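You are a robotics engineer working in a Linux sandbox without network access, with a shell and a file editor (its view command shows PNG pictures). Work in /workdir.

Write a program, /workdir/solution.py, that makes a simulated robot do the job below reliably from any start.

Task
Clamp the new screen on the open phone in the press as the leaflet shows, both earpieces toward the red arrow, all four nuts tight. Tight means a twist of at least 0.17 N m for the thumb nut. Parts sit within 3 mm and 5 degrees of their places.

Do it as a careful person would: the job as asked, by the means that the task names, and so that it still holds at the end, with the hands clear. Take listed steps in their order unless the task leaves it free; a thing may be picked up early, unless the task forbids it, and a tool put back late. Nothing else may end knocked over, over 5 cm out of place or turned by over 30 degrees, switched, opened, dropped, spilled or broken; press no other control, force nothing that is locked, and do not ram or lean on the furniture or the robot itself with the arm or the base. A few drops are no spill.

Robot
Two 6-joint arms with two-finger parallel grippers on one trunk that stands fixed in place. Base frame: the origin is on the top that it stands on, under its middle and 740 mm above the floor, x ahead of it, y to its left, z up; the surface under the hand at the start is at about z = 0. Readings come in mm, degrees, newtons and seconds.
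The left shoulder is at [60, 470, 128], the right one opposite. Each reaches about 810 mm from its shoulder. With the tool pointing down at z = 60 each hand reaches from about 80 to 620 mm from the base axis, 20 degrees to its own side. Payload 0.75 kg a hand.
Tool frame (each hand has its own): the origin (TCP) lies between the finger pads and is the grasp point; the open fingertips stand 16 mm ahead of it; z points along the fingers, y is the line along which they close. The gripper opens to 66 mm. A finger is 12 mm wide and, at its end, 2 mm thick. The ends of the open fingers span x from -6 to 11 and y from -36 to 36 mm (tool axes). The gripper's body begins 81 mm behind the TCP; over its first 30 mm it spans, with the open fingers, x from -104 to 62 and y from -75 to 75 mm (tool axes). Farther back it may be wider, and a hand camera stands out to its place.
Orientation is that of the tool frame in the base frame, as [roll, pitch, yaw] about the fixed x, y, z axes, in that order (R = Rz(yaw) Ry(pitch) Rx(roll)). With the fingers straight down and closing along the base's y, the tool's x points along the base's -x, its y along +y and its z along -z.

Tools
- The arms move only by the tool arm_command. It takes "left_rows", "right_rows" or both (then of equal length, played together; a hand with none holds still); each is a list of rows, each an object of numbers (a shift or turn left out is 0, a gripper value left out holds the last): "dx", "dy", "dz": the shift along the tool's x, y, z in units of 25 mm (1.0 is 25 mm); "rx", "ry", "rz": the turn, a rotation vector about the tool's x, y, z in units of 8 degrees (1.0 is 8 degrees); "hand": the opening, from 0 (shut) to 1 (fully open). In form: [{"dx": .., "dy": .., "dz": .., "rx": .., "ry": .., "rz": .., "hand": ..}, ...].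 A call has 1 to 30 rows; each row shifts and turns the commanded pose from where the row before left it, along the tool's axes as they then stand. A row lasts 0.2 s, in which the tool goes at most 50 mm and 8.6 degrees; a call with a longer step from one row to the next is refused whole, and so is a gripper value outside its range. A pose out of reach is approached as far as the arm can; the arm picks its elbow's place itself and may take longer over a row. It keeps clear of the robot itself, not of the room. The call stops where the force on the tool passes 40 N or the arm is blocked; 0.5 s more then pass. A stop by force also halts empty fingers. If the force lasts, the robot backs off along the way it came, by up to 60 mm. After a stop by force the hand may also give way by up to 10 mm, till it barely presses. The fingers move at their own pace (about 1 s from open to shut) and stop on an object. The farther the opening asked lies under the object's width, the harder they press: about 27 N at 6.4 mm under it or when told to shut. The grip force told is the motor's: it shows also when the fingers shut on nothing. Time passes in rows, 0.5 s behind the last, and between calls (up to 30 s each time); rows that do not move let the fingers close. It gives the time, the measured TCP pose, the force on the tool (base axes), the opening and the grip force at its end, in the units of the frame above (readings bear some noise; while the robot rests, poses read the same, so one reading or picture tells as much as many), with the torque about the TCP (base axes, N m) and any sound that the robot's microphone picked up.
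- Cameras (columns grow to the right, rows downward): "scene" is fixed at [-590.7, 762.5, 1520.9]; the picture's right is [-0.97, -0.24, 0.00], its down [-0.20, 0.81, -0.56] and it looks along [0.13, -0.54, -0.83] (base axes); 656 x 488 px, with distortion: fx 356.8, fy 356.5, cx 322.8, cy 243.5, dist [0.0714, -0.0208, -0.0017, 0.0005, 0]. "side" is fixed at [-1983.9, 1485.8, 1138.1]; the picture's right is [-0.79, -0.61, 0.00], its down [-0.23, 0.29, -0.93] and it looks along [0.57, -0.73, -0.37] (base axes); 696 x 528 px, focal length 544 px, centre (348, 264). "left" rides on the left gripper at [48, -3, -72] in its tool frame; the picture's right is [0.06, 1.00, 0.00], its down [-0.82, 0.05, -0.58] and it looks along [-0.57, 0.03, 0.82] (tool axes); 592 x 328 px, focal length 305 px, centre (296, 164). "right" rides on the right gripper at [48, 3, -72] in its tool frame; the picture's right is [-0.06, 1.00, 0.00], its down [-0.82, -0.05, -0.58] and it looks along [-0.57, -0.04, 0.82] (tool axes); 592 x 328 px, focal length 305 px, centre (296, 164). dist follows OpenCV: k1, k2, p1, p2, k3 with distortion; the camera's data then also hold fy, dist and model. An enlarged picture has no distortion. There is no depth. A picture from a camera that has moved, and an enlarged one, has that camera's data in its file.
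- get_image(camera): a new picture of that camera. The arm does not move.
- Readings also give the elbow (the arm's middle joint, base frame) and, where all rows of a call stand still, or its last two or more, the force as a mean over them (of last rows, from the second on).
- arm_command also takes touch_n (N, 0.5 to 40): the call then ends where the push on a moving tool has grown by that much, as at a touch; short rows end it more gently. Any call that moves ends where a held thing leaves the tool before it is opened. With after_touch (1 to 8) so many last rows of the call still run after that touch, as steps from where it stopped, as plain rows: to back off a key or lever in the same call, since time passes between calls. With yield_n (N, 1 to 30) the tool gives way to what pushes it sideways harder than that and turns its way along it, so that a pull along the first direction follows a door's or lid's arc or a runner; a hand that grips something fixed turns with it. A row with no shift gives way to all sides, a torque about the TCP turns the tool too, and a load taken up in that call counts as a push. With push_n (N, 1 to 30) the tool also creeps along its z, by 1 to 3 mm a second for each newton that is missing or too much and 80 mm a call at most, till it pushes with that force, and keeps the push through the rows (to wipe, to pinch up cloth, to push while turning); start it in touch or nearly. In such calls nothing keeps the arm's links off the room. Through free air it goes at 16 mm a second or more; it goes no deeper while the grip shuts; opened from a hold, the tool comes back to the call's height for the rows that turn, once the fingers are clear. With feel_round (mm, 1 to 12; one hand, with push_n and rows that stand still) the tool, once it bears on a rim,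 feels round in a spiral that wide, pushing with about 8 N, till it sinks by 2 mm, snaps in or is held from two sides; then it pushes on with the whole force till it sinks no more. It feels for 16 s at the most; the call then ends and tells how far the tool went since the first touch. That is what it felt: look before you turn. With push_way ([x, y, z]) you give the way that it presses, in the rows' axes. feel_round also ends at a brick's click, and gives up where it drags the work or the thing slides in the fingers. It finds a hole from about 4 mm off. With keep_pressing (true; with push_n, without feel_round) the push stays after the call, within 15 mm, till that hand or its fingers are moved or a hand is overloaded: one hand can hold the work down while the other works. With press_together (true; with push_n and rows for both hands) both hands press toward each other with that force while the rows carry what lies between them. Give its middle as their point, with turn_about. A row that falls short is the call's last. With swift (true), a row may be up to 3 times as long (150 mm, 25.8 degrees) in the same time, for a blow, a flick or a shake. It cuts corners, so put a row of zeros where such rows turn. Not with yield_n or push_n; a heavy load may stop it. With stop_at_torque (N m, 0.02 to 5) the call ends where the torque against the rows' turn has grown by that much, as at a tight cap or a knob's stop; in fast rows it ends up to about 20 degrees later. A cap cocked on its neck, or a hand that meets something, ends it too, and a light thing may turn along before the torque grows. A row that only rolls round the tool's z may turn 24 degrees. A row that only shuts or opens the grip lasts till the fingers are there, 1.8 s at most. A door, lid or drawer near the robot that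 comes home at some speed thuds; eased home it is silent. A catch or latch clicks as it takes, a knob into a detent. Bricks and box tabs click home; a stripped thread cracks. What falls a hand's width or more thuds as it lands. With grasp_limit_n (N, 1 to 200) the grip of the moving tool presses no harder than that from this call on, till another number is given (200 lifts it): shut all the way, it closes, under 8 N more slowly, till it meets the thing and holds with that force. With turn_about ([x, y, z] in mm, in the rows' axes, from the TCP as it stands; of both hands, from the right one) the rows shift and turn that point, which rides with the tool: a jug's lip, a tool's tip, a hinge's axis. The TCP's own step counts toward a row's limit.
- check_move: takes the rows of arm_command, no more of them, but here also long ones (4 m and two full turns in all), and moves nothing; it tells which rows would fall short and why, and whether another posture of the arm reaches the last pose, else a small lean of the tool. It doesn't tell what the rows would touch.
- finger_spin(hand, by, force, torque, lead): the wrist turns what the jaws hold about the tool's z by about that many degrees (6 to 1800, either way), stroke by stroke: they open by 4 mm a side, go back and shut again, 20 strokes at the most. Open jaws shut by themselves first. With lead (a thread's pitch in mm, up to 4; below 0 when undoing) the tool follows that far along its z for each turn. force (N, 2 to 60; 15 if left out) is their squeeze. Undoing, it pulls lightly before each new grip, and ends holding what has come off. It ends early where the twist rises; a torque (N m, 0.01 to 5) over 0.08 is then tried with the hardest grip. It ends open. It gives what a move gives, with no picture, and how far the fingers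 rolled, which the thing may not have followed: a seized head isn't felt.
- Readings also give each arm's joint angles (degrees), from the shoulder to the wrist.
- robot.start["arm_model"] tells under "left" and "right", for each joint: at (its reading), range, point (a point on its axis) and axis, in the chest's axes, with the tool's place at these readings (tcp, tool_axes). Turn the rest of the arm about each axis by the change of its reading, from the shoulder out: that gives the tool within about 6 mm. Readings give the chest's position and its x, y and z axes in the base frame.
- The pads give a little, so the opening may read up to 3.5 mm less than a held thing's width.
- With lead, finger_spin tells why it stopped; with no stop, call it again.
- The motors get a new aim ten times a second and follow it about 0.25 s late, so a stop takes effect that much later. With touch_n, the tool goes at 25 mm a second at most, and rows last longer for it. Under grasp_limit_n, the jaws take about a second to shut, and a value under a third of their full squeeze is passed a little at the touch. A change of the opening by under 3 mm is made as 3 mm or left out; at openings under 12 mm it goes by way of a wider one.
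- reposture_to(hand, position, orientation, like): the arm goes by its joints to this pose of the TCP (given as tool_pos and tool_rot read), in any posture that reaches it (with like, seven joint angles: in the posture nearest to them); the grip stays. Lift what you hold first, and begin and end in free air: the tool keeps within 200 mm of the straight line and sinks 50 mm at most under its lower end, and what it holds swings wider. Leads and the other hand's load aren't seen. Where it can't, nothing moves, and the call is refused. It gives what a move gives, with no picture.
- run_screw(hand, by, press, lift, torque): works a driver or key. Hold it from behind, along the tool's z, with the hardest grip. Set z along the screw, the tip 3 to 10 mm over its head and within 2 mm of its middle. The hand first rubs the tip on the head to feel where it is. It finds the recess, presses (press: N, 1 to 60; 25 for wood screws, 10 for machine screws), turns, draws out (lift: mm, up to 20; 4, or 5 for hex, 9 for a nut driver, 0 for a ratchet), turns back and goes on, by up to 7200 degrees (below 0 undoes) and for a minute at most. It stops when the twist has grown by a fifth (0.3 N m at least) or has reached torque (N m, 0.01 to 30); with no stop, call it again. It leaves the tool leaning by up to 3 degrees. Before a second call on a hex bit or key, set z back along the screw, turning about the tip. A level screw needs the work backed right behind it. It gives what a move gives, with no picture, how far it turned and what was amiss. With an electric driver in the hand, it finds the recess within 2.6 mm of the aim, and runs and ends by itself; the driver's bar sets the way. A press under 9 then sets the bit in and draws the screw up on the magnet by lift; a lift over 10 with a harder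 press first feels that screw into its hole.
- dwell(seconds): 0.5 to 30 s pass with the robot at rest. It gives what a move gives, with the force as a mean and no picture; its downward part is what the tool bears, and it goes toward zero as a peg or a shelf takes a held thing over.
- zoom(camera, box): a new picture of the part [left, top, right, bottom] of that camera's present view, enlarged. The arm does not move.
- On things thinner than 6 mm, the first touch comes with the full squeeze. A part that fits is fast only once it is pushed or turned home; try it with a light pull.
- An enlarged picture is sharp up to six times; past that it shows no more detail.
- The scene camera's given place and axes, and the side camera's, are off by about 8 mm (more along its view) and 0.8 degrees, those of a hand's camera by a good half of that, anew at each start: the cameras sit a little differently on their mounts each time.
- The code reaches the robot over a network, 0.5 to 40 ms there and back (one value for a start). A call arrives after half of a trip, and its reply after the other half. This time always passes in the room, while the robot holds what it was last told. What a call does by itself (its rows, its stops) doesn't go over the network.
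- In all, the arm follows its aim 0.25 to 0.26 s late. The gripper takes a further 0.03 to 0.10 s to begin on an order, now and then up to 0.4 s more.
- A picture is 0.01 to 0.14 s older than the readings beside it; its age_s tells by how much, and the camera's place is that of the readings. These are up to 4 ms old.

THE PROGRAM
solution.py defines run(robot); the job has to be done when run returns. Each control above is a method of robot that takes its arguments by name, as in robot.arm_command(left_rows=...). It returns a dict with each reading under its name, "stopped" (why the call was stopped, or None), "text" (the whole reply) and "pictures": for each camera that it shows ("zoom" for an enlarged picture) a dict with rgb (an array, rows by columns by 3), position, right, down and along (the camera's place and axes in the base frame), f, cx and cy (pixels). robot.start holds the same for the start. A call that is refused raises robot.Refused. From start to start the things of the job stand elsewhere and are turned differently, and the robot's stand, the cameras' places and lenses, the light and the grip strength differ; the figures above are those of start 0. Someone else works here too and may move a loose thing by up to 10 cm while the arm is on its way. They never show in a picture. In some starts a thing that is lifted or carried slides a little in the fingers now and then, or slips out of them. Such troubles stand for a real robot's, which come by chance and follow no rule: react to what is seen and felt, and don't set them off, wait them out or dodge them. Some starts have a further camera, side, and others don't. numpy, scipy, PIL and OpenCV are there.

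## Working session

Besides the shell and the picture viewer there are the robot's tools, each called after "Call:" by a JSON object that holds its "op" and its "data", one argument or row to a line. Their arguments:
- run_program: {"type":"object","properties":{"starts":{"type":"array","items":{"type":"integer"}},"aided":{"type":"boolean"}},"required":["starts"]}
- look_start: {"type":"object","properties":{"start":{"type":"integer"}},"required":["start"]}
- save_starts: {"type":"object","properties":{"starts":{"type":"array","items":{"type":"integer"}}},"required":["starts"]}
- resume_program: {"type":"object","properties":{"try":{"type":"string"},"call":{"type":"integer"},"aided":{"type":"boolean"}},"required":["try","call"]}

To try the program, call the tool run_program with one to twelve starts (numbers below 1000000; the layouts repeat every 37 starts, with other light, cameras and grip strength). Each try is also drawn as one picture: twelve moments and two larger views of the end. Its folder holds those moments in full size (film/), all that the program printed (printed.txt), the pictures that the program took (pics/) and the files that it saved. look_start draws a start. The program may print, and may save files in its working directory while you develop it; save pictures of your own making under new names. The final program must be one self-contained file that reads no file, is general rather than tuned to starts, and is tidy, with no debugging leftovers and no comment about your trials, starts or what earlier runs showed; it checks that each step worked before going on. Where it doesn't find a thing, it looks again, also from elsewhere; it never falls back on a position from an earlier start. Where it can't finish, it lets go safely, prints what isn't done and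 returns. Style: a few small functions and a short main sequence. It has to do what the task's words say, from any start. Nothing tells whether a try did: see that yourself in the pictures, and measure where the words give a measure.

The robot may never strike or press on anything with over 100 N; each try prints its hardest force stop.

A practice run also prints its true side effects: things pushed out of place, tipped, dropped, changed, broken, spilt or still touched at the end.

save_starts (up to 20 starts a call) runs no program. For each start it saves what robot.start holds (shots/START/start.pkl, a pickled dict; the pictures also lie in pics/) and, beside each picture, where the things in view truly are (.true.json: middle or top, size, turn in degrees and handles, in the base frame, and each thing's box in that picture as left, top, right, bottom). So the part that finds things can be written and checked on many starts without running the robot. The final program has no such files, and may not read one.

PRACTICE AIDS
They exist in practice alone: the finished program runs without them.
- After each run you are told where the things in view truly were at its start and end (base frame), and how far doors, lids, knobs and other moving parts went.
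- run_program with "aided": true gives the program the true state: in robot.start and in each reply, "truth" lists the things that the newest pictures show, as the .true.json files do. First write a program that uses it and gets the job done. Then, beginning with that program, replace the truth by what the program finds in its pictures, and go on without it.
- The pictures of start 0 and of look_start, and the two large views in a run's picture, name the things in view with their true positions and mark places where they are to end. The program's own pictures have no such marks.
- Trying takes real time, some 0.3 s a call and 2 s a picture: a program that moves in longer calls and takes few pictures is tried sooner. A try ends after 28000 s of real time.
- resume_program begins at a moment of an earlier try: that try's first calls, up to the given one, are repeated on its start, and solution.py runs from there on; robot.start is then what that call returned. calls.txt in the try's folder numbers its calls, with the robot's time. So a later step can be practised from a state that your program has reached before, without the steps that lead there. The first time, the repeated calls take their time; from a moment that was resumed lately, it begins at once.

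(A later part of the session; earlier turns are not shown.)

View /workdir/runs/032_start63/film.png

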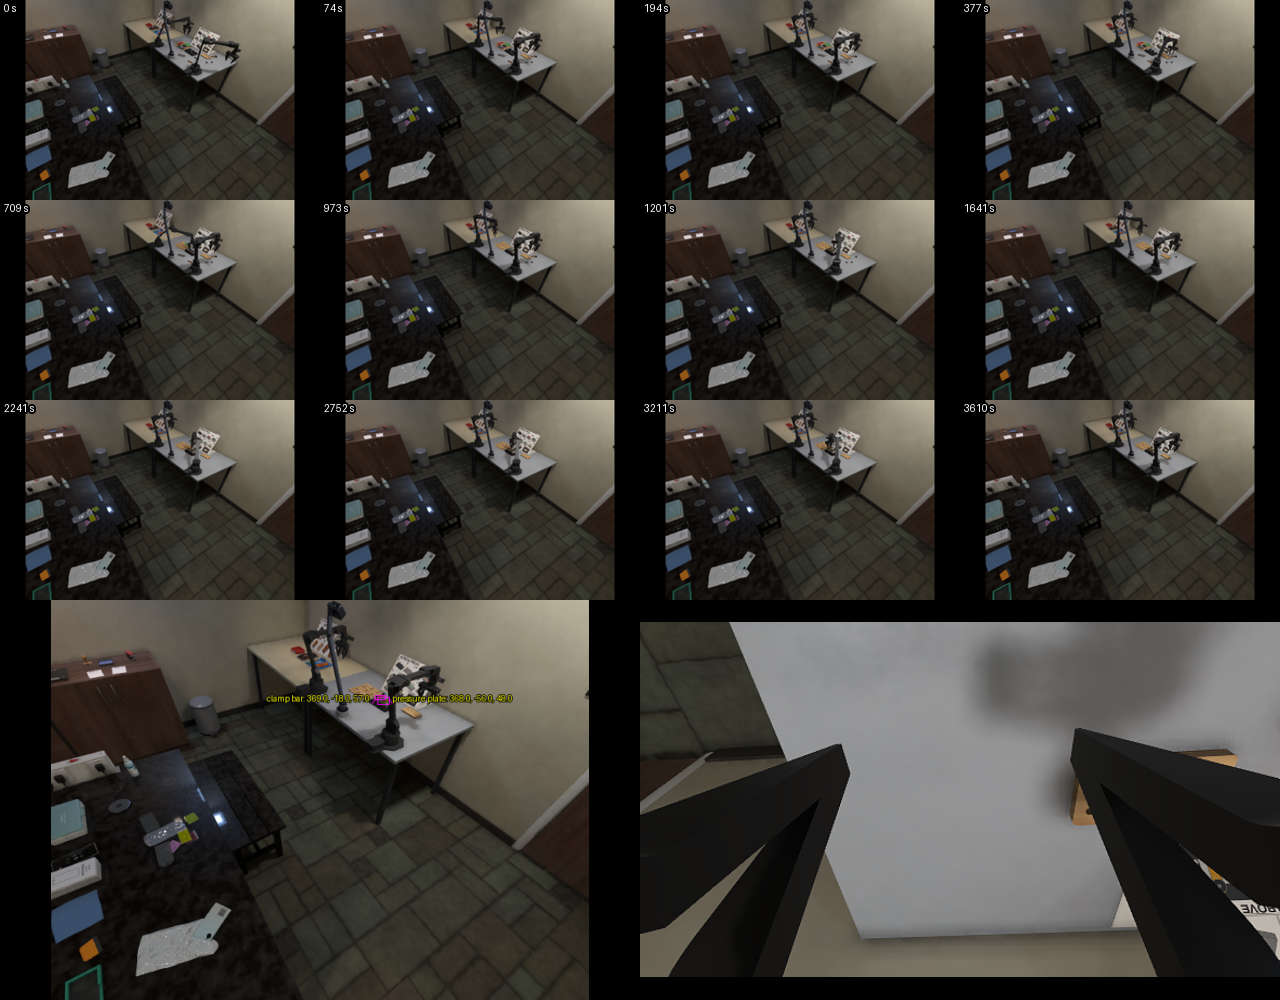

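```bash
cd /workdir/dev; cat n1.py; cat src/80_job.py
```

```text
import numpy as np,itertools
from scipy.optimize import nnls
rng=np.random.default_rng(0)
a,b,c=.0045,.003,-.00285
K=np.array([[a,c,b,c],[c,a,c,b],[b,c,a,c],[c,b,c,a]]);C=np.linalg.inv(K);R=np.linalg.cholesky(C).T;Ri=np.linalg.inv(R.T)
class S:
    def __init__(s):
        s.x=rng.normal(-30,25,4);s.stop=125+rng.normal(0,15)+rng.normal(0,28,4);s.t=0;s.resets=0;s.fr=rng.uniform(.03,.08);s.peak=np.zeros(4)
    def f(s,x=None): return nnls(R,Ri@(s.x if x is None else x))[0]
    def fwd(s,i,limit,most=90):
        x0=s.x[i];rd=0;cmd=x0
        while True:
            cmd+=np.clip((limit+.08-rd)/.045,4,9);s.t+=.7
            s.x[i]=min(cmd,s.stop[i]);tq=s.f()[i]+.045*(cmd-s.x[i]);rd=tq+s.fr+rng.normal(0,.027)
            if rd>limit: s.peak[i]=tq;return s.x[i]-x0,True
            if cmd-x0>most-8:return s.x[i]-x0,False
    def full(s,i,limit):
        T=0
        for _ in range(6):
            d,st=s.fwd(i,limit);T+=d
            if st:break
            s.t+=9
        return T
    def back(s,i,d):
        u=[]
        for k in range(5): s.x[i]-=d/5;u.append(s.f()[i]*.85+s.fr+rng.normal(0,.027))
        s.t+=5;return np.mean(u)
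    def reset(s,i):
        s.resets+=1;s.t+=50
        on=s.x[i]-s.f()[i]/a
        while s.f(np.where(np.arange(4)==i,on,s.x))[i]<=0: on+=3
        s.x[i]=on-40;s.stop[i]=on+rng.uniform(70,115)
def proto(levels,L,GOOD,N,back=10,always=False):
    s=S()
    for k,l in enumerate(levels):
        for i in range(4):
            s.t+=12
            s.fwd(i,l) if k<2 else s.full(i,l)
    good=0
    for n in range(4*N):
        i=n%4;s.t+=12;x0=s.x[i];u=s.back(i,back)
        if u>=GOOD and not always:
            s.x[i]=x0+rng.normal(0,2);s.x[i]=min(s.x[i],s.stop[i]);good+=1;s.t+=2
        else:
            s.full(i,L);good=good+1 if u>=GOOD else 0
            if s.x[i]-x0<8 and u<GOOD: s.reset(i);s.full(i,L)
        if good==4:break
    return s.f().min(),s.t,s.resets,n+1,good==4
if __name__=='__main__':
  for levels,L,G,N,al in [((.2,.2,.27,.34),.34,0,1,0),((.2,.2,.27,.34),.40,.23,5,0),((.2,.2,.27,.34),.36,.23,5,0),((.2,.2,.27),.36,.23,5,0),((.2,.2,.27),.36,.25,5,0),((.2,.2,.27),.40,.25,5,0),((.2,.2,.27),.38,.24,5,0),((.2,.2,.27),.38,.24,7,0),((.2,.2,.27),.38,.24,7,1),((.2,.2,.27),.34,.24,7,1)]:
    r=np.array([proto(levels,L,G,N,always=al) for _ in range(300)])
    print(levels,L,G,N,al,'min load pct',np.percentile(r[:,0],[1,5,25,50]).round(2),'ok %.2f'%(r[:,0]>=.17).mean(),'t',r[:,1].mean().round(),r[:,1].max().round(),'resets',r[:,2].mean().round(1),'visits',r[:,3].mean().round(1),'conv',r[:,4].mean().round(2))


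# ---------------------------------------------------------------- the job

def assembly(press, holes, studs):
    """The leaflet's steps: each kind of part with its places and its gates (see lower_into)."""
    steps, height = [(PIN, holes[:2], [PIN_DEPTH]), (PIN, holes[2:], [PIN_DEPTH])], 0
    for kind in (BED, PHONE, SCREEN, PAD, PLATE):
        steps.append((kind, [press @ flat(z=height + kind.size[2])], [STUD_HEIGHT - height, PIN_HEIGHT - height]))
        height += kind.size[2]
    steps.append((BAR, [press @ flat(x, 0, height + BAR.size[2], 90) for x, _ in STUDS[::2]], [STUD_HEIGHT - height]))
    steps.append((NUT, [stud @ flat(z=NUT_SET) for stud in studs], [NUT.size[2] - NUT_SET]))
    return steps


def sits_at(thing, place):
    """Whether a thing is seen to sit in a place; if so, it counts as seated there."""
    kind = thing.kind
    errors = [twist(inv(place @ turn) @ thing.pose) for turn in kind.turns]
    x, y, z, *tilt, yaw = min(errors, key=lambda error: abs(error[5]))
    log('  sits', kind.name, np.round([x, y, z, *tilt, yaw], 1))
    if kind in (PIN, NUT):
        thing.seated = np.hypot(x, y) < 3 and -9 < z < 3 and norm(tilt) < 7
    else:
        thing.seated = np.hypot(x, y) < 4 and abs(z) < 3.2 and norm([*tilt, yaw]) < 2.8
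    if thing.seated:
        thing.pose = on_axis(place, thing.pose) if kind is NUT else place
    return thing.seated


def make_way(bench, thing):
    """Move what keeps a thing from being carried to its place: what lies on it, itself, or its neighbours."""
    others = riders(bench, thing) or [thing] + neighbours(bench, thing, 25)
    if not (any(put_aside(bench, other) for other in others) or push_out(bench, others[0])):
        raise Trouble('the %s cannot be gripped' % others[0].kind.name)


def put_in(bench, thing, move, view, places, gates):
    """Carry a thing to one of these places, and see that it sits there."""
    arm, kind = move.arm, thing.kind
    log('  grip', twist(move.grip @ DOWN).round(), move.opening, arm.joints_for(thing.pose @ move.grip).round(), arm.joints_for(move.target @ move.grip).round())
    pick_up(bench, thing, move, view)
    lower_into(bench, arm, move.target, gates)
    place = nearest_of(places, move.target)
    if kind is NUT:
        start_nut(bench, arm, place)
    else:
        let_go(arm)
        thing.pose = move.target
        if not (refit(bench, thing, [arm.close_up(thing.points(10))], 1.3, 1.5) and sits_at(thing, place)):
            raise Trouble('the %s does not sit in its place' % kind.name)
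    log('DONE', kind.name, arm.reply['clock'])


def install(bench, kind, places, gates):
    """Do the next thing toward filling these places; True once they are all filled."""
    free = np.array([place for place in places if bench.vacant(place, kind)])
    if not len(free):
        return True
    things = sorted(bench.loose(kind), key=lambda thing: (lean_of(thing.pose) > 15, apart(thing.pose, bench.press)))
    if not things:
        raise Trouble('a %s is not to be seen' % kind.name)
    plan = functools.partial(bench.plan, targets=free, lift=gates[0] + 3.5, upright=kind is NUT)
    moves = ((thing, plan(thing, arms=bench.arms)) for thing in things if not riders(bench, thing))
    thing, move = next((pair for pair in moves if pair[1]), (things[0], None))
    if not move:
        return make_way(bench, thing)
    if kind in (PIN, BAR) and bench.far_over(move) and not thing.handed_over:
        thing.handed_over = True
        if put_aside(bench, thing, move.target):
            return False
    log('PICK', kind.name, move.arm.side, move.arm.reply['clock'])
    view = look_over(bench, move.arm, thing, thing.pose @ move.grip)
    if not sits_at(thing, nearest_of(free, thing.pose)) and not riders(bench, thing):
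        move = plan(thing, arms=[move.arm])
        if move:
            put_in(bench, thing, move, view, free, gates)


def clamp(bench, *step):
    """Do the next thing toward four tight nuts; True once they are tight."""
    nuts = [thing for thing in bench.things if thing.kind is NUT and thing.seated]
    high = [nut for nut in nuts if height_of(bench, nut) > NUT_NEAR + 1]
    if high:
        return spin(bench, high[0], (height_of(bench, high[0]) - NUT_NEAR) * 360 / THREAD_PITCH)
    return install(bench, *step) and tighten_nuts(bench, nuts)


def free_hands(bench):
    """Put back what a hand still holds, and take the hands clear."""
    for arm in bench.arms:
        arm.bias, arm.shift = np.zeros(6), np.zeros(3)
        thing, arm.load = arm.load, None
        arm.read(bench.robot.dwell(seconds=1))
        arm.sync()
        if thing and abs(arm.opening - thing.kind.size[1]) < 4.5:
            arm.load = thing
            with contextlib.suppress(Trouble):
                set_down(bench, arm, thing.pose)
        elif thing:
            thing.pose = arm.tool @ arm.hold
        if apart(arm.tool, arm.home) > 30 or arm.opening < 60:
            let_go(arm)
            bench.cross(arm, arm.home, FULL_OPENING)


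def persist(bench, step, *details):
    """Repeat a step until it is done; after any trouble, free the hands and take stock anew."""
    troubles = []
    for _ in range(60):
        try:
            if troubles and troubles[-1]:
                free_hands(bench)
                if bench.press is not None:
                    take_stock(bench, look_around(bench))
                troubles.append(None)
            if step(bench, *details):
                return
        except Trouble as trouble:
            log('TROUBLE', trouble, max(arm.reply['clock'] for arm in bench.arms))
            troubles.append(trouble)
            if sum(map(bool, troubles)) > 7:
                raise
    raise Trouble('a step does not come to an end')


def run(robot):
    bench = Bench(robot)
    try:
        free_hands(bench)
        persist(bench, get_bearings)
        *stack, nuts = assembly(bench.press, bench.holes, bench.studs)
        for step in stack:
            persist(bench, install, *step)
        persist(bench, clamp, *nuts)
        log('FINISHED')
    except Trouble as trouble:
        seated = [thing.kind for thing in bench.things if thing.seated]
        left = [kind.name for kind in PARTS if seated.count(kind) < kind.count]
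        print('Not done: %s, as %s.' % (', '.join(left + ['tightening the nuts']), trouble))
    except Exception:  #D
        import traceback; log(traceback.format_exc()); print(traceback.format_exc()[-600:])  #D
    pickle.dump(dict(KEEP, start={k: (v if k != 'pictures' else {c: {x: y for x, y in p.items() if x != 'rgb'} for c, p in v.items()}) for k, v in robot.start.items()}, data=DATA, fixtures=names(bench.fixtures)), open('log.pkl', 'wb'))  #D
    with contextlib.suppress(Trouble):
        free_hands(bench)
```

```bash
cd /workdir/runs; for s in 38 59; do echo "=== $s"; grep -E "^TQ|PROVE|ROUND|^SCREW" 032_start$s/out.txt | cut -c1-200 | awk '/ROUND 3/{p=1} p' ; done
```

```text
=== 38
ROUND 3
SCREW left [335.    5.7  75.6] 1933.5
TQ C 2401 | 0.19 0.13 0.19 0.21 0.2 0.12 0.2 0.14 0.12 0.18 0.16 0.15 0.23 0.12 0.18 | op 22.9 22.2 False 0.34 1953.4
TQ C 2494 | 0.12 0.07 0.14 0.07 0.08 0.04 0.16 0.19 0.11 0.13 0.12 0.03 0.08 | op 22.9 22.2 False 0.34 1991.1
TQ C 2526 | 0.26 0.04 0.34 0.26 0.32 0.35 | op 22.6 22.2 True 0.34 2002.6
SCREW left [334.2  82.3  75.6] 2006.8
TQ A 2367 | 0.1 0.02 0.12 0.03 0.1 0.1 0.09 0.14 0.11 0.17 0.2 0.17 0.23 | op 22.6 22.2 False 0.34 2030.8
TQ A 2391 | 0.26 0.24 0.3 0.31 0.37 | op 22.6 22.2 True 0.34 2041.5
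SCREW left [399.8  82.9  75.6] 2045.7
TQ B 2314 | 0.13 0.15 0.15 0.14 0.14 0.25 0.26 0.22 0.22 0.27 0.08 0.09 0.05 0.28 0.28 | op 22.2 22.2 False 0.34 2071.7
TQ B 2365 | 0.31 0.29 0.3 0.29 0.29 0.33 0.3 0.34 0.33 0.33 0.32 0.35 | op 22.6 22.2 True 0.34 2087.3
SCREW left [400.4   6.5  75.6] 2091.5
TQ D 2304 | 0.04 0.11 0.04 0.09 0.12 0.15 0.1 0.22 0.17 0.22 0.21 0.24 0.25 0.27 0.31 | op 22.6 22.2 False 0.34 2118.6
TQ D 2316 | 0.34 0.37 | op 22.2 22.2 True 0.34 2127.4
ROUND 4
SCREW left [335.    5.7  75.6] 2131.7
TQ C 2534 | -0.26 -0.14 -0.18 -0.29 -0.3 -0.27 0.29 0.32 0.31 0.3 0.39 | op 22.2 22.2 True 0.38 2161.5
PROVE C 0.24 turned 8  2161.5
SCREW left [334.2  82.3  75.6] 2166.4
TQ A 2421 | -0.11 -0.1 -0.16 -0.18 -0.15 -0.13 0.14 0.16 0.24 0.34 0.29 0.3 0.29 0.34 0.41 | op 22.2 22.2 True 0.38 2184.5
PROVE A 0.14 turned 30  2184.5
SCREW left [399.8  82.9  75.6] 2189.4
TQ B 2433 | -0.14 -0.15 -0.13 -0.19 -0.12 -0.1 0.11 0.13 0.14 0.2 0.16 0.27 0.23 0.29 0.24 0.33 0.33 0.31 0.32 0.34 0.32 0.52 | op 22.6 22.2 True 0.38 2213.4
PROVE B 0.14 turned 67  2213.4
SCREW left [400.4   6.5  75.6] 2218.4
TQ D 2349 | -0.2 -0.15 -0.19 -0.18 -0.16 -0.15 0.19 0.2 0.21 0.28 0.29 0.28 0.29 0.32 0.35 0.4 | op 22.6 22.2 True 0.38 2238.1
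PROVE D 0.17 turned 33  2238.1
SCREW left [400.4   6.5  77.9] 2243.2
SCREW left [400.4   6.5  77.9] 2258.1
ROUND 5
SCREW left [335.    5.7  75.6] 2275.7
TQ C 2545 | -0.37 -0.36 -0.35 -0.34 -0.33 -0.31 0.29 0.37 0.33 0.32 0.38 0.41 | op 22.6 22.2 True 0.38 2294.2
PROVE C 0.34 turned 12  2294.2
SCREW left [334.2  82.3  75.6] 2299.1
TQ A 2434 | -0.19 -0.18 -0.23 -0.14 -0.13 -0.21 0.18 0.36 0.33 0.34 0.35 0.42 | op 22.2 22.2 True 0.38 2314.6
PROVE A 0.18 turned 14 JAMMED 2314.6
SCREW left [334.2  82.3  75.6] 2319.6
SCREW left [334.2  82.3  75.9] 2359.2
TQ A 2412 | 0.05 0.07 0.07 0.09 0.16 0.13 0.15 0.16 0.19 0.21 0.23 0.25 | op 22.6 22.2 False 0.38 2378.2
TQ A 2451 | 0.23 0.25 0.23 0.33 0.29 0.26 0.36 0.4 | op 22.9 22.2 True 0.38 2390.5
SCREW left [399.8  82.9  75.6] 2394.7
TQ B 2439 | -0.22 -0.17 -0.21 -0.13 -0.14 -0.21 0.2 0.22 0.27 0.51 | op 22.2 22.2 True 0.38 2412.8
PROVE B 0.17 turned 6 JAMMED 2412.8
SCREW left [399.8  82.9  75.6] 2417.7
SCREW left [399.8  82.9  75.9] 2454.9
TQ B 2423 | 0.02 0.02 0.05 0.07 0.05 0.03 0.08 0.07 0.16 0.12 0.14 | op 22.2 22.2 False 0.38 2471.8
TQ B 2474 | 0.16 0.25 0.31 0.27 0.3 0.29 0.3 0.37 0.34 0.36 0.39 | op 22.6 22.2 True 0.38 2486.7
SCREW left [400.4   6.5  76.3] 2490.9
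TQ D 2379 | -0.17 -0.24 -0.16 -0.22 -0.2 -0.23 0.28 0.29 0.27 0.36 0.34 0.37 0.38 0.45 | op 22.2 22.2 True 0.38 2513.7
PROVE D 0.21 turned 20  2513.7
ROUND 6
SCREW left [335.    5.7  75.6] 2518.6
TQ C 2541 | -0.38 -0.4 -0.39 -0.34 -0.33 -0.36 0.34 0.41 | op 22.6 22.2 True 0.38 2531.4
PROVE C 0.36 turned -4  2531.4
SCREW left [334.2  82.3  75.6] 2536.4
TQ A 2447 | -0.25 -0.24 -0.24 -0.19 -0.24 -0.17 0.27 0.44 | op 22.6 22.2 True 0.38 2551.5
PROVE A 0.22 turned -4 JAMMED 2551.5
SCREW left [334.2  82.3  75.6] 2556.4
SCREW left [334.2  82.3  75.9] 2592.2
TQ A 2429 | 0.07 0.13 0.13 0.07 0.1 0.09 0.11 0.12 0.18 0.17 0.15 0.25 | op 22.2 22.2 False 0.38 2610.9
TQ A 2458 | 0.29 0.23 0.29 0.32 0.3 0.41 | op 22.6 22.2 True 0.38 2621.8
SCREW left [399.8  82.9  75.6] 2626.1
TQ B 2497 | -0.23 -0.2 -0.15 -0.23 -0.18 -0.11 0.27 0.27 0.3 0.29 0.32 0.29 0.38 0.36 0.39 | op 22.6 22.2 True 0.38 2647.8
PROVE B 0.17 turned 24  2647.8
SCREW left [400.4   6.5  76.2] 2652.7
TQ D 2391 | -0.36 -0.22 -0.2 -0.17 -0.21 -0.17 0.27 0.3 0.35 0.38 0.36 0.44 | op 22.6 22.2 True 0.38 2671.3
PROVE D 0.19 turned 11 JAMMED 2671.3
SCREW left [400.4   6.5  76.2] 2676.4
SCREW left [400.4   6.5  76.5] 2719.6
TQ D 2372 | 0.08 0.02 0.06 0.05 0.11 0.08 0.11 0.1 0.22 0.23 0.23 0.3 | op 22.2 22.2 False 0.38 2737.6
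TQ D 2395 | 0.33 0.31 0.35 0.37 0.42 | op 22.6 22.2 True 0.38 2758.4
ROUND 7
SCREW left [335.    5.7  75.6] 2762.6
TQ C 2532 | -0.37 -0.35 -0.34 -0.43 -0.38 -0.33 0.41 | op 22.6 22.2 True 0.38 2776.3
PROVE C 0.37 turned -9  2776.3
SCREW left [334.2  82.3  75.6] 2781.2
TQ A 2464 | -0.27 -0.24 -0.23 -0.26 -0.25 -0.22 0.23 0.23 0.33 0.4 | op 22.6 22.2 True 0.38 2795.5
PROVE A 0.24 turned 6  2795.5
SCREW left [399.8  82.9  75.6] 2800.4
TQ B 2513 | -0.27 -0.2 -0.23 -0.23 -0.23 -0.22 0.31 0.33 0.32 0.31 0.33 0.35 0.4 | op 22.6 22.2 True 0.38 2819.4
PROVE B 0.22 turned 15  2819.4
SCREW left [400.4   6.5  76.2] 2824.3
TQ D 2400 | -0.26 -0.25 -0.29 -0.22 -0.25 -0.22 0.24 0.33 0.35 0.39 | op 22.6 22.2 True 0.38 2843.4
PROVE D 0.25 turned 4  2843.4
ROUND 8
SCREW left [335.    5.7  75.6] 2848.5
TQ C 2527 | -0.41 -0.43 -0.4 -0.34 -0.35 -0.36 0.38 0.43 | op 22.6 22.2 True 0.38 2863.8
PROVE C 0.38 turned -5  2863.8
SCREW left [334.2  82.3  75.6] 2868.7
TQ A 2472 | -0.25 -0.26 -0.17 -0.18 -0.24 -0.24 0.23 0.35 0.29 0.35 0.42 | op 22.6 22.2 True 0.38 2883.2
PROVE A 0.22 turned 8 JAMMED 2883.2
SCREW left [334.2  82.3  75.6] 2888.1
SCREW left [334.2  82.3  75.9] 2924.5
TQ A 2454 | 0.04 0.02 0.1 0.04 0.08 0.08 0.1 0.12 0.24 0.23 0.27 0.23 | op 22.2 22.2 False 0.38 2943.1
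TQ A 2479 | 0.29 0.18 0.35 0.38 0.39 | op 22.6 22.2 True 0.38 2953.6
SCREW left [399.8  82.9  75.6] 2957.8
TQ B 2524 | -0.27 -0.25 -0.22 -0.25 -0.26 -0.26 0.27 0.3 0.28 0.36 0.35 0.39 | op 22.6 22.2 True 0.38 2979.9
PROVE B 0.25 turned 12  2979.9
SCREW left [400.4   6.5  76.1] 2984.9
TQ D 2412 | -0.19 -0.28 -0.29 -0.32 -0.2 -0.14 0.25 0.29 0.35 0.35 0.34 0.47 | op 22.6 22.2 True 0.38 3003.2
PROVE D 0.25 turned 12  3003.2
ROUND 9
SCREW left [335.    5.7  75.6] 3008.1
TQ C 2543 | -0.28 -0.39 -0.41 -0.37 -0.37 -0.33 0.27 0.33 0.34 0.36 0.35 0.36 0.48 | op 22.6 22.2 True 0.38 3024.9
PROVE C 0.37 turned 15  3024.9
SCREW left [334.2  82.3  75.6] 3029.9
TQ A 2494 | -0.24 -0.24 -0.18 -0.17 -0.15 -0.18 0.19 0.24 0.24 0.33 0.31 0.41 | op 22.6 22.2 True 0.38 3045.6
PROVE A 0.18 turned 15  3045.6
SCREW left [399.8  82.9  75.6] 3050.6
TQ B 2532 | -0.27 -0.31 -0.25 -0.21 -0.2 -0.17 0.25 0.32 0.34 0.34 0.39 | op 22.6 22.2 True 0.38 3064.9
PROVE B 0.23 turned 8 JAMMED 3064.9
SCREW left [399.8  82.9  75.6] 3069.8
SCREW left [399.8  82.9  75.9] 3105.2
TQ B 2513 | 0.09 0.07 0.06 0.09 0.06 0.15 0.11 0.15 0.21 0.18 0.19 0.25 | op 22.2 22.2 False 0.38 3123.4
TQ B 2552 | 0.27 0.28 0.3 0.29 0.32 0.35 0.36 0.38 0.42 | op 22.6 22.2 True 0.38 3136.7
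SCREW left [400.4   6.5  76.1] 3140.9
TQ D 2419 | -0.19 -0.23 -0.27 -0.25 -0.26 -0.26 0.28 0.36 0.37 0.37 0.42 | op 22.6 22.2 True 0.38 3158.2
PROVE D 0.25 turned 7  3158.2
=== 59
ROUND 3
SCREW right [137.7   6.5  75.6] 2044.3
TQ C 2311 | 0.5 | op 22.2 22.6 True 0.34 2054.8
SCREW left [137.9  83.1  75.6] 1997.5
TQ A 2290 | 0.31 0.32 0.35 | op 22.8 22.2 True 0.34 2075.5
SCREW left [203.5  83.   75.6] 2079.8
TQ B 2302 | 0.17 0.15 0.16 0.22 0.18 0.2 0.4 | op 22.8 22.3 True 0.34 2092.6
SCREW left [203.3   6.4  75.6] 2097.0
TQ D 2333 | 0.24 0.2 0.23 0.26 0.26 0.3 0.29 0.39 | op 22.6 22.3 True 0.34 2110.9
ROUND 4
SCREW right [137.7   6.5  75.6] 2064.2
TQ C 2316 | -0.07 -0.1 -0.07 -0.06 -0.08 -0.06 0.09 0.21 0.5 | op 22.2 22.4 True 0.38 2139.1
PROVE C 0.07 turned 4 JAMMED 2139.1
SCREW right [137.7   6.5  75.6] 2144.2
SCREW left [137.7   6.5  75.9] 2122.0
TQ C 2295 | -0.03 0.03 0.01 0.03 0.06 0.0 0.09 0.06 0.05 0.14 | op 22.2 22.2 False 0.38 2201.9
TQ C 2382 | 0.1 0.1 0.13 0.17 0.22 0.19 0.27 0.2 0.31 0.33 0.34 0.33 0.35 0.38 0.38 0.38 | op 22.6 22.2 False 0.38 2221.5
TQ C 2389 | 0.39 | op 22.6 22.3 True 0.38 2229.9
SCREW left [137.9  83.1  75.6] 2234.2
TQ A 2341 | -0.1 -0.12 -0.15 -0.14 -0.07 -0.09 0.05 0.21 0.24 0.21 0.22 0.27 0.3 0.32 0.36 0.33 0.33 0.34 0.41 | op 22.6 22.2 True 0.38 2256.9
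PROVE A 0.11 turned 50  2256.9
SCREW left [203.5  83.   75.6] 2261.9
TQ B 2310 | -0.16 -0.12 -0.08 -0.09 -0.03 -0.04 0.2 0.15 0.3 0.43 | op 22.6 22.3 True 0.38 2277.9
PROVE B 0.07 turned 8 JAMMED 2277.9
SCREW left [203.5  83.   75.6] 2283.0
SCREW left [203.5  83.   75.9] 2320.2
TQ B 2288 | 0.1 0.07 0.11 0.14 0.1 0.13 0.12 0.1 0.1 0.04 0.11 | op 22.3 22.2 False 0.38 2338.2
TQ B 2350 | 0.14 0.21 0.18 0.24 0.25 0.24 0.27 0.26 0.31 0.29 0.34 0.41 | op 22.4 22.2 True 0.38 2354.0
SCREW left [203.3   6.4  75.6] 2358.3
TQ D 2340 | -0.18 -0.19 -0.12 -0.11 -0.06 -0.08 0.19 0.2 0.29 0.42 | op 22.4 22.3 True 0.38 2375.8
PROVE D 0.11 turned 7 JAMMED 2375.8
SCREW left [203.3   6.4  75.6] 2380.9
SCREW right [203.3   6.4  75.9] 2184.1
TQ D 2319 | 0.08 0.06 0.02 0.05 0.01 0.07 0.02 0.04 0.06 0.09 | op 22.2 22.2 False 0.38 2441.4
TQ D 2377 | 0.06 0.09 0.2 0.25 0.23 0.29 0.29 0.21 0.36 0.4 | op 22.2 22.2 True 0.38 2455.9
ROUND 5
SCREW right [137.7   6.5  75.6] 2460.2
TQ C 2410 | -0.21 -0.21 -0.22 -0.16 -0.18 -0.18 0.22 0.24 0.29 0.3 0.3 0.34 0.38 0.4 | op 22.6 22.2 True 0.38 2480.9
PROVE C 0.19 turned 22  2480.9
SCREW left [137.9  83.1  75.6] 2423.8
TQ A 2342 | -0.23 -0.25 -0.17 -0.21 -0.26 -0.12 0.22 0.33 0.39 | op 22.4 22.2 True 0.38 2507.1
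PROVE A 0.20 turned 1 JAMMED 2507.1
SCREW left [137.9  83.1  75.6] 2512.2
SCREW left [137.9  83.1  75.9] 2541.5
TQ A 2334 | -0.02 -0.01 0.03 0.14 0.17 0.13 0.13 0.15 0.17 0.21 0.21 0.27 | op 22.3 22.2 False 0.38 2559.4
TQ A 2358 | 0.24 0.33 0.3 0.35 0.45 | op 22.7 22.2 True 0.38 2570.4
SCREW left [203.5  83.   75.6] 2574.7
TQ B 2374 | -0.23 -0.18 -0.2 -0.22 -0.19 -0.18 0.23 0.29 0.27 0.33 0.33 0.37 0.37 0.37 0.39 | op 22.7 22.2 True 0.38 2594.6
PROVE B 0.19 turned 25  2594.6
SCREW left [203.3   6.4  75.6] 2599.7
TQ D 2403 | -0.19 -0.17 -0.22 -0.19 -0.19 -0.17 0.18 0.18 0.22 0.25 0.26 0.36 0.34 0.43 | op 22.6 22.3 True 0.38 2618.3
PROVE D 0.19 turned 26  2618.3
ROUND 6
SCREW left [137.7   6.5  75.6] 2623.6
TQ C 2414 | -0.29 -0.3 -0.25 -0.29 -0.23 -0.28 0.3 0.31 0.38 0.44 | op 22.6 22.2 True 0.38 2638.3
PROVE C 0.27 turned 3  2638.3
SCREW left [137.9  83.1  75.6] 2643.4
TQ A 2366 | -0.26 -0.22 -0.2 -0.2 -0.28 -0.18 0.3 0.3 0.36 0.38 0.4 | op 22.4 22.3 True 0.38 2659.7
PROVE A 0.22 turned 8 JAMMED 2659.7
SCREW left [137.9  83.1  75.6] 2665.0
SCREW left [137.9  83.1  75.9] 2691.7
TQ A 2352 | 0.07 0.09 0.09 0.1 0.11 0.13 0.13 0.18 0.21 0.18 0.2 0.27 | op 22.2 22.2 False 0.38 2709.9
TQ A 2371 | 0.3 0.34 0.35 0.4 | op 22.6 22.2 True 0.38 2720.2
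SCREW left [203.5  83.   75.6] 2724.6
TQ B 2392 | -0.26 -0.18 -0.2 -0.29 -0.23 -0.13 0.16 0.36 0.34 0.35 0.34 0.37 0.41 | op 22.6 22.2 True 0.38 2742.7
PROVE B 0.21 turned 18  2742.7
SCREW right [203.3   6.4  75.6] 2490.9
TQ D 2420 | -0.27 -0.26 -0.28 -0.27 -0.27 -0.26 0.24 0.33 0.34 0.38 0.28 0.35 0.41 | op 22.4 22.2 True 0.38 2773.2
PROVE D 0.27 turned 16  2773.2
ROUND 7
SCREW left [137.7   6.5  75.6] 2753.5
TQ C 2409 | -0.27 -0.28 -0.3 -0.26 -0.28 -0.24 0.33 0.39 | op 22.6 22.2 True 0.38 2799.0
PROVE C 0.27 turned -5  2799.0
SCREW left [137.9  83.1  75.6] 2804.1
TQ A 2380 | -0.26 -0.31 -0.36 -0.3 -0.27 -0.19 0.25 0.25 0.32 0.37 0.42 | op 22.6 22.3 True 0.38 2820.3
PROVE A 0.29 turned 9  2820.3
SCREW left [203.5  83.   75.6] 2825.4
TQ B 2404 | -0.2 -0.14 -0.26 -0.14 -0.2 -0.19 0.29 0.29 0.29 0.34 0.35 0.39 | op 22.4 22.2 True 0.38 2841.5
PROVE B 0.19 turned 11 JAMMED 2841.5
SCREW left [203.5  83.   75.6] 2846.6
SCREW left [203.5  83.   75.9] 2875.3
TQ B 2398 | 0.05 0.07 0.07 0.1 0.1 0.13 0.16 0.16 0.19 0.15 0.2 0.25 | op 22.3 22.2 False 0.38 2893.2
TQ B 2425 | 0.27 0.35 0.37 0.36 0.38 0.41 | op 22.6 22.2 True 0.38 2907.4
SCREW left [203.3   6.4  75.6] 2911.8
TQ D 2436 | -0.34 -0.27 -0.3 -0.26 -0.27 -0.21 0.32 0.27 0.27 0.36 0.3 0.35 0.39 | op 22.6 22.3 True 0.38 2933.0
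PROVE D 0.26 turned 16  2933.0
ROUND 8
SCREW right [137.7   6.5  75.6] 2783.0
TQ C 2422 | -0.25 -0.27 -0.26 -0.21 -0.25 -0.26 0.29 0.19 0.35 0.34 0.38 0.39 | op 22.6 22.3 True 0.38 2961.7
PROVE C 0.25 turned 13  2961.7
SCREW left [137.9  83.1  75.6] 2942.6
TQ A 2389 | -0.2 -0.21 -0.27 -0.21 -0.19 -0.13 0.21 0.28 0.31 0.37 0.39 | op 22.4 22.2 True 0.38 2989.3
PROVE A 0.20 turned 9 JAMMED 2989.3
SCREW left [137.9  83.1  75.6] 2994.4
SCREW left [137.9  83.1  75.9] 3021.8
TQ A 2377 | 0.03 0.01 -0.02 0.04 0.0 0.0 0.14 0.21 0.25 0.25 0.26 0.3 | op 22.3 22.2 False 0.38 3039.6
TQ A 2410 | 0.23 0.27 0.31 0.34 0.34 0.37 0.47 | op 22.8 22.2 True 0.38 3052.1
SCREW left [203.5  83.   75.6] 3056.4
TQ B 2437 | -0.3 -0.31 -0.32 -0.3 -0.18 -0.19 0.31 0.28 0.35 0.35 0.38 0.39 | op 22.4 22.2 True 0.38 3074.1
PROVE B 0.26 turned 11  3074.1
SCREW right [203.3   6.4  75.6] 2972.0
TQ D 2435 | -0.38 -0.31 -0.29 -0.34 -0.31 -0.31 0.32 0.35 0.43 | op 22.4 22.2 True 0.38 3099.8
PROVE D 0.31 turned -0  3099.8
ROUND 8
SCREW left [137.7   6.5  75.6] 3188.3
TQ C 2426 | -0.29 -0.26 -0.22 -0.23 -0.25 -0.16 0.3 0.3 0.34 0.41 | op 22.6 22.2 True 0.38 3207.2
PROVE C 0.22 turned 3 JAMMED 3207.2
SCREW right [137.7   6.5  75.6] 3150.1
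SCREW left [137.7   6.5  75.9] 3216.9
TQ C 2405 | 0.1 0.0 0.05 0.02 0.02 0.12 0.08 0.17 0.15 0.3 0.29 0.25 | op 22.3 22.2 False 0.38 3294.9
TQ C 2434 | 0.31 0.23 0.29 0.29 0.33 0.39 | op 22.4 22.4 True 0.38 3320.8
SCREW left [137.9  83.1  75.6] 3325.1
TQ A 2410 | -0.24 -0.28 -0.24 -0.24 -0.22 -0.2 0.22 0.36 0.39 | op 22.6 22.2 True 0.38 3338.8
PROVE A 0.24 turned 1  3338.8
SCREW left [203.5  83.   75.6] 3343.9
TQ B 2432 | -0.3 -0.35 -0.3 -0.26 -0.29 -0.3 0.35 0.39 | op 22.6 22.2 True 0.38 3359.6
PROVE B 0.30 turned -5  3359.6
SCREW left [203.3   6.4  75.3] 3364.7
TQ D 12 | -0.33 -0.27 -0.25 -0.3 -0.27 -0.3 0.25 0.35 0.33 0.35 0.38 0.47 | op 22.8 22.2 True 0.38 3383.1
PROVE D 0.28 turned 12  3383.1
ROUND 9
SCREW right [137.7   6.5  75.6] 3275.7
TQ C 2449 | -0.29 -0.27 -0.31 -0.24 -0.24 -0.25 0.29 0.36 0.35 0.37 0.35 0.34 0.41 | op 22.3 22.3 True 0.38 3412.8
PROVE C 0.26 turned 15  3412.8
SCREW left [137.9  83.1  75.6] 3392.7
TQ A 2427 | -0.25 -0.29 -0.29 -0.17 -0.15 -0.16 0.25 0.27 0.32 0.36 0.36 0.38 0.43 | op 22.6 22.3 True 0.38 3442.2
PROVE A 0.21 turned 16  3442.2
SCREW left [203.5  83.   75.6] 3447.5
TQ B 2453 | -0.28 -0.25 -0.26 -0.25 -0.24 -0.25 0.22 0.27 0.3 0.3 0.34 0.38 0.37 0.43 | op 22.6 22.2 True 0.38 3464.7
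PROVE B 0.25 turned 21  3464.7
SCREW right [203.3   6.4  75.6] 3423.4
TQ D 15 | -0.31 -0.28 -0.32 -0.24 -0.27 -0.26 0.33 0.34 0.35 0.43 | op 22.6 22.2 True 0.38 3490.9
PROVE D 0.27 turned 3  3490.9
```

```bash
cd /workdir/runs; grep -v "^FORCE\|TEXT" 032_start63/out.txt | awk '/ 2661.5/{p=1} p{print; n++} n>60{exit}' | cut -c1-260
```

```text
TQ B 2306 | -0.14 -0.15 -0.17 -0.2 -0.17 -0.15 0.14 0.18 0.17 0.4 | op 22.4 22.4 True 0.38 2661.5
PROVE B 0.17 turned 11 JAMMED 2661.5
  refit thumb nut [ -0.5  -0.1  -0.1  -0.2  -0.3 -11.5] z 75.5 lean 0 0.67 0.67 43
  nut [ 0.27 -0.42 -0.09] reckoned 5.20
SCREW right [404.6 -19.2  75.6] 2666.8
   hover [-0.76 -0.6  -2.43] lag [ 0.03  0.14  0.2   0.    0.05 -0.06] bias [ 0.01  0.08 -0.7  -0.12  0.57 -0.17]
   hover [0.95 0.52 3.1 ] lag [-0.08 -0.44  0.25  0.09 -0.42 -0.07] bias [ 0.03  0.21 -0.52 -0.12  0.61 -0.22]
   hover [ 1.35 -0.31  0.08] lag [-0.13 -0.05  0.09 -0.01 -0.23 -0.12] bias [-0.01 -0.01 -0.4  -0.07  0.4  -0.26]
  regrip 22.4 q6 122
   turn -282 True q6 -160 tq 0.0 op 22.4 [-0.1 -0.5 -3.7] [-19.9, -29.5, -10.6] 2684.7
STOP stopped in row 8 (right hand): the force on the tool passed its limit at 43 N (the reading [410.85 -36.64  75.5 ] [ 53.  50.  40.  -4.  93. -19.] 2688.5
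STOP stopped (right hand): the force on the tool passed its limit at 50 N (the readings are fro [405.57 -38.52  81.93] [53. 50. 39. -4. 95.  5.] 2690.5
   hover [ 0.35 -0.01 -0.13] lag [-0.05 -0.1   0.21  0.05 -0.24 -0.1 ] bias [-0.01 -0.01 -0.4  -0.07  0.4  -0.26]
  regrip 23.0 q6 20
   hover [0.77 0.2  0.97] lag [-0.07  0.16 -0.49  0.05  0.26 -0.13] bias [-0.01 -0.01 -0.4  -0.07  0.4  -0.26]
  regrip 23.8 q6 3
   hover [ 0.48  0.6  -0.22] lag [-0.05  0.44 -0.8   0.15  0.45  0.15] bias [-0.01 -0.01 -0.4  -0.07  0.4  -0.26]
  regrip 22.1 q6 31
   turn -47 True q6 -16 tq -0.03 op 22.1 [-1.6  1.  -4.6] [4.5, 6.2, 0.9] 2709.8
   hover [0.55 0.11 1.52] lag [-0.1  -0.27  0.23  0.16 -0.27 -0.09] bias [-0.01 -0.01 -0.4  -0.07  0.4  -0.26]
   hover [-0.25 -0.22 -2.03] lag [ 0.03  0.04  0.31 -0.07 -0.22 -0.05] bias [-0.09 -0.26 -0.19  0.07  0.15 -0.34]
   hover [ 0.17  0.2  -0.31] lag [-0.01  0.33 -0.57  0.03  0.4  -0.01] bias [-0.08 -0.24 -0.04  0.04  0.05 -0.36]
  regrip 22.4 q6 -106
   turn 219 True q6 114 tq -0.02 op 22.1 [ 0.3 -0.4  3.6] [17.7, 25.6, 10.9] 2725.5
  refit thumb nut [ 0.6 -0.   0.2  0.1 -0.1 -5.9] z 76.1 lean 0 0.78 0.78 50
  nut [-0.16 -0.62  0.18] reckoned 5.50
SCREW right [404.6 -19.2  75.9] 2730.5
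   hover [-0.14  0.51  0.38] lag [ 0.02  0.18 -0.41  0.06  0.26  0.35] bias [-0.08 -0.24 -0.04  0.04  0.05 -0.36]
  regrip 22.1 q6 -22
STOP stopped in row 1 (right hand): the force on the tool passed its limit at 40 N (the reading [402.52 -20.16  78.12] [54. 50. 39. -2. 91. 44.] 2748.5
TQ B 2287 | 0.06 0.08 0.11 0.11 0.2 0.22 0.18 0.26 0.26 0.0 0.27 0.32 0.37 0.26 0.37 | op 22.1 22.4 False 0.38 2752.9
   hover [-0.03  0.31 -0.64] lag [-0.04  0.13 -0.13  0.19  0.03  0.19] bias [-0.08 -0.24 -0.04  0.04  0.05 -0.36]
  regrip 22.4 q6 62
TQ B 2299 | 0.38 0.46 | op 22.4 22.4 True 0.38 2761.3
SCREW right [404.1 -95.8  75.6] 2765.7
   hover [-0.41  0.41 -0.68] lag [ 0.12  0.35 -0.48 -0.15  0.54  0.38] bias [-0.08 -0.24 -0.04  0.04  0.05 -0.36]
  regrip 22.4 q6 -24
TQ D 2277 | -0.17 -0.15 -0.14 -0.19 -0.12 -0.12 0.15 0.2 0.3 0.48 | op 22.4 22.4 True 0.38 2782.0
PROVE D 0.14 turned 8 JAMMED 2782.0
  refit thumb nut [ 0.  -0.2  0.2 -0.4 -0.2  5.1] z 75.8 lean 0 0.7 0.7 45
  nut [0.07 0.21 0.2 ] reckoned 5.20
SCREW right [404.1 -95.8  75.6] 2787.1
   hover [ 1.   -0.01 -0.16] lag [-0.04  0.15 -0.23 -0.12  0.07 -0.11] bias [-0.08 -0.24 -0.04  0.04  0.05 -0.36]
  regrip 22.1 q6 159
   turn -319 True q6 -160 tq -0.07 op 22.1 [ 0.1  0.7 -1.8] [0.5, 0.4, 0.0] 2798.6
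   hover [-0.09  0.4  -0.57] lag [ 0.05  0.24 -0.3  -0.03  0.27  0.1 ] bias [-0.08 -0.24 -0.04  0.04  0.05 -0.36]
  regrip 22.1 q6 -115
   turn 219 True q6 104 tq 0.04 op 22.1 [-0.6 -0.4 -0.4] [-10.0, -12.0, -5.8] 2808.7
  refit thumb nut [ 0.  -0.4  0.3 -0.  -0.   6.2] z 76.2 lean 0 0.72 0.72 46
  nut [-0.43  0.06  0.3 ] reckoned 5.48
SCREW right [404.1 -95.8  75.9] 2813.8
   hover [-0.01 -0.01  0.19] lag [ 0.08 -0.05  0.04 -0.21 -0.04  0.03] bias [-0.08 -0.24 -0.04  0.04  0.05 -0.36]
  regrip 22.1 q6 14
TQ D 2267 | 0.07 0.06 0.09 0.05 0.08 0.12 0.11 0.1 0.1 0.18 0.16 | op 22.1 22.1 False 0.38 2831.1
   hover [-0.21  0.39 -1.26] lag [ 0.13  0.32 -0.31 -0.21  0.29  0.11] bias [-0.08 -0.24 -0.04  0.04  0.05 -0.36]
   hover [0.21 0.24 1.92] lag [-0.09 -0.12 -0.16  0.23  0.15 -0.02] bias [ 0.04  0.05 -0.32 -0.15  0.31 -0.26]
   hover [0.41 0.12 0.1 ] lag [-0.07  0.1  -0.19  0.11  0.12  0.04] bias [-0.   -0.01 -0.4  -0.04  0.39 -0.27]
  regrip 22.4 q6 55
TQ D 2315 | 0.18 0.23 0.27 0.24 0.26 0.29 0.36 0.34 0.34 0.41 | op 22.4 22.1 True 0.38 2851.0
ROUND 5
SCREW right [338.5 -95.4  75.6] 2855.4
```

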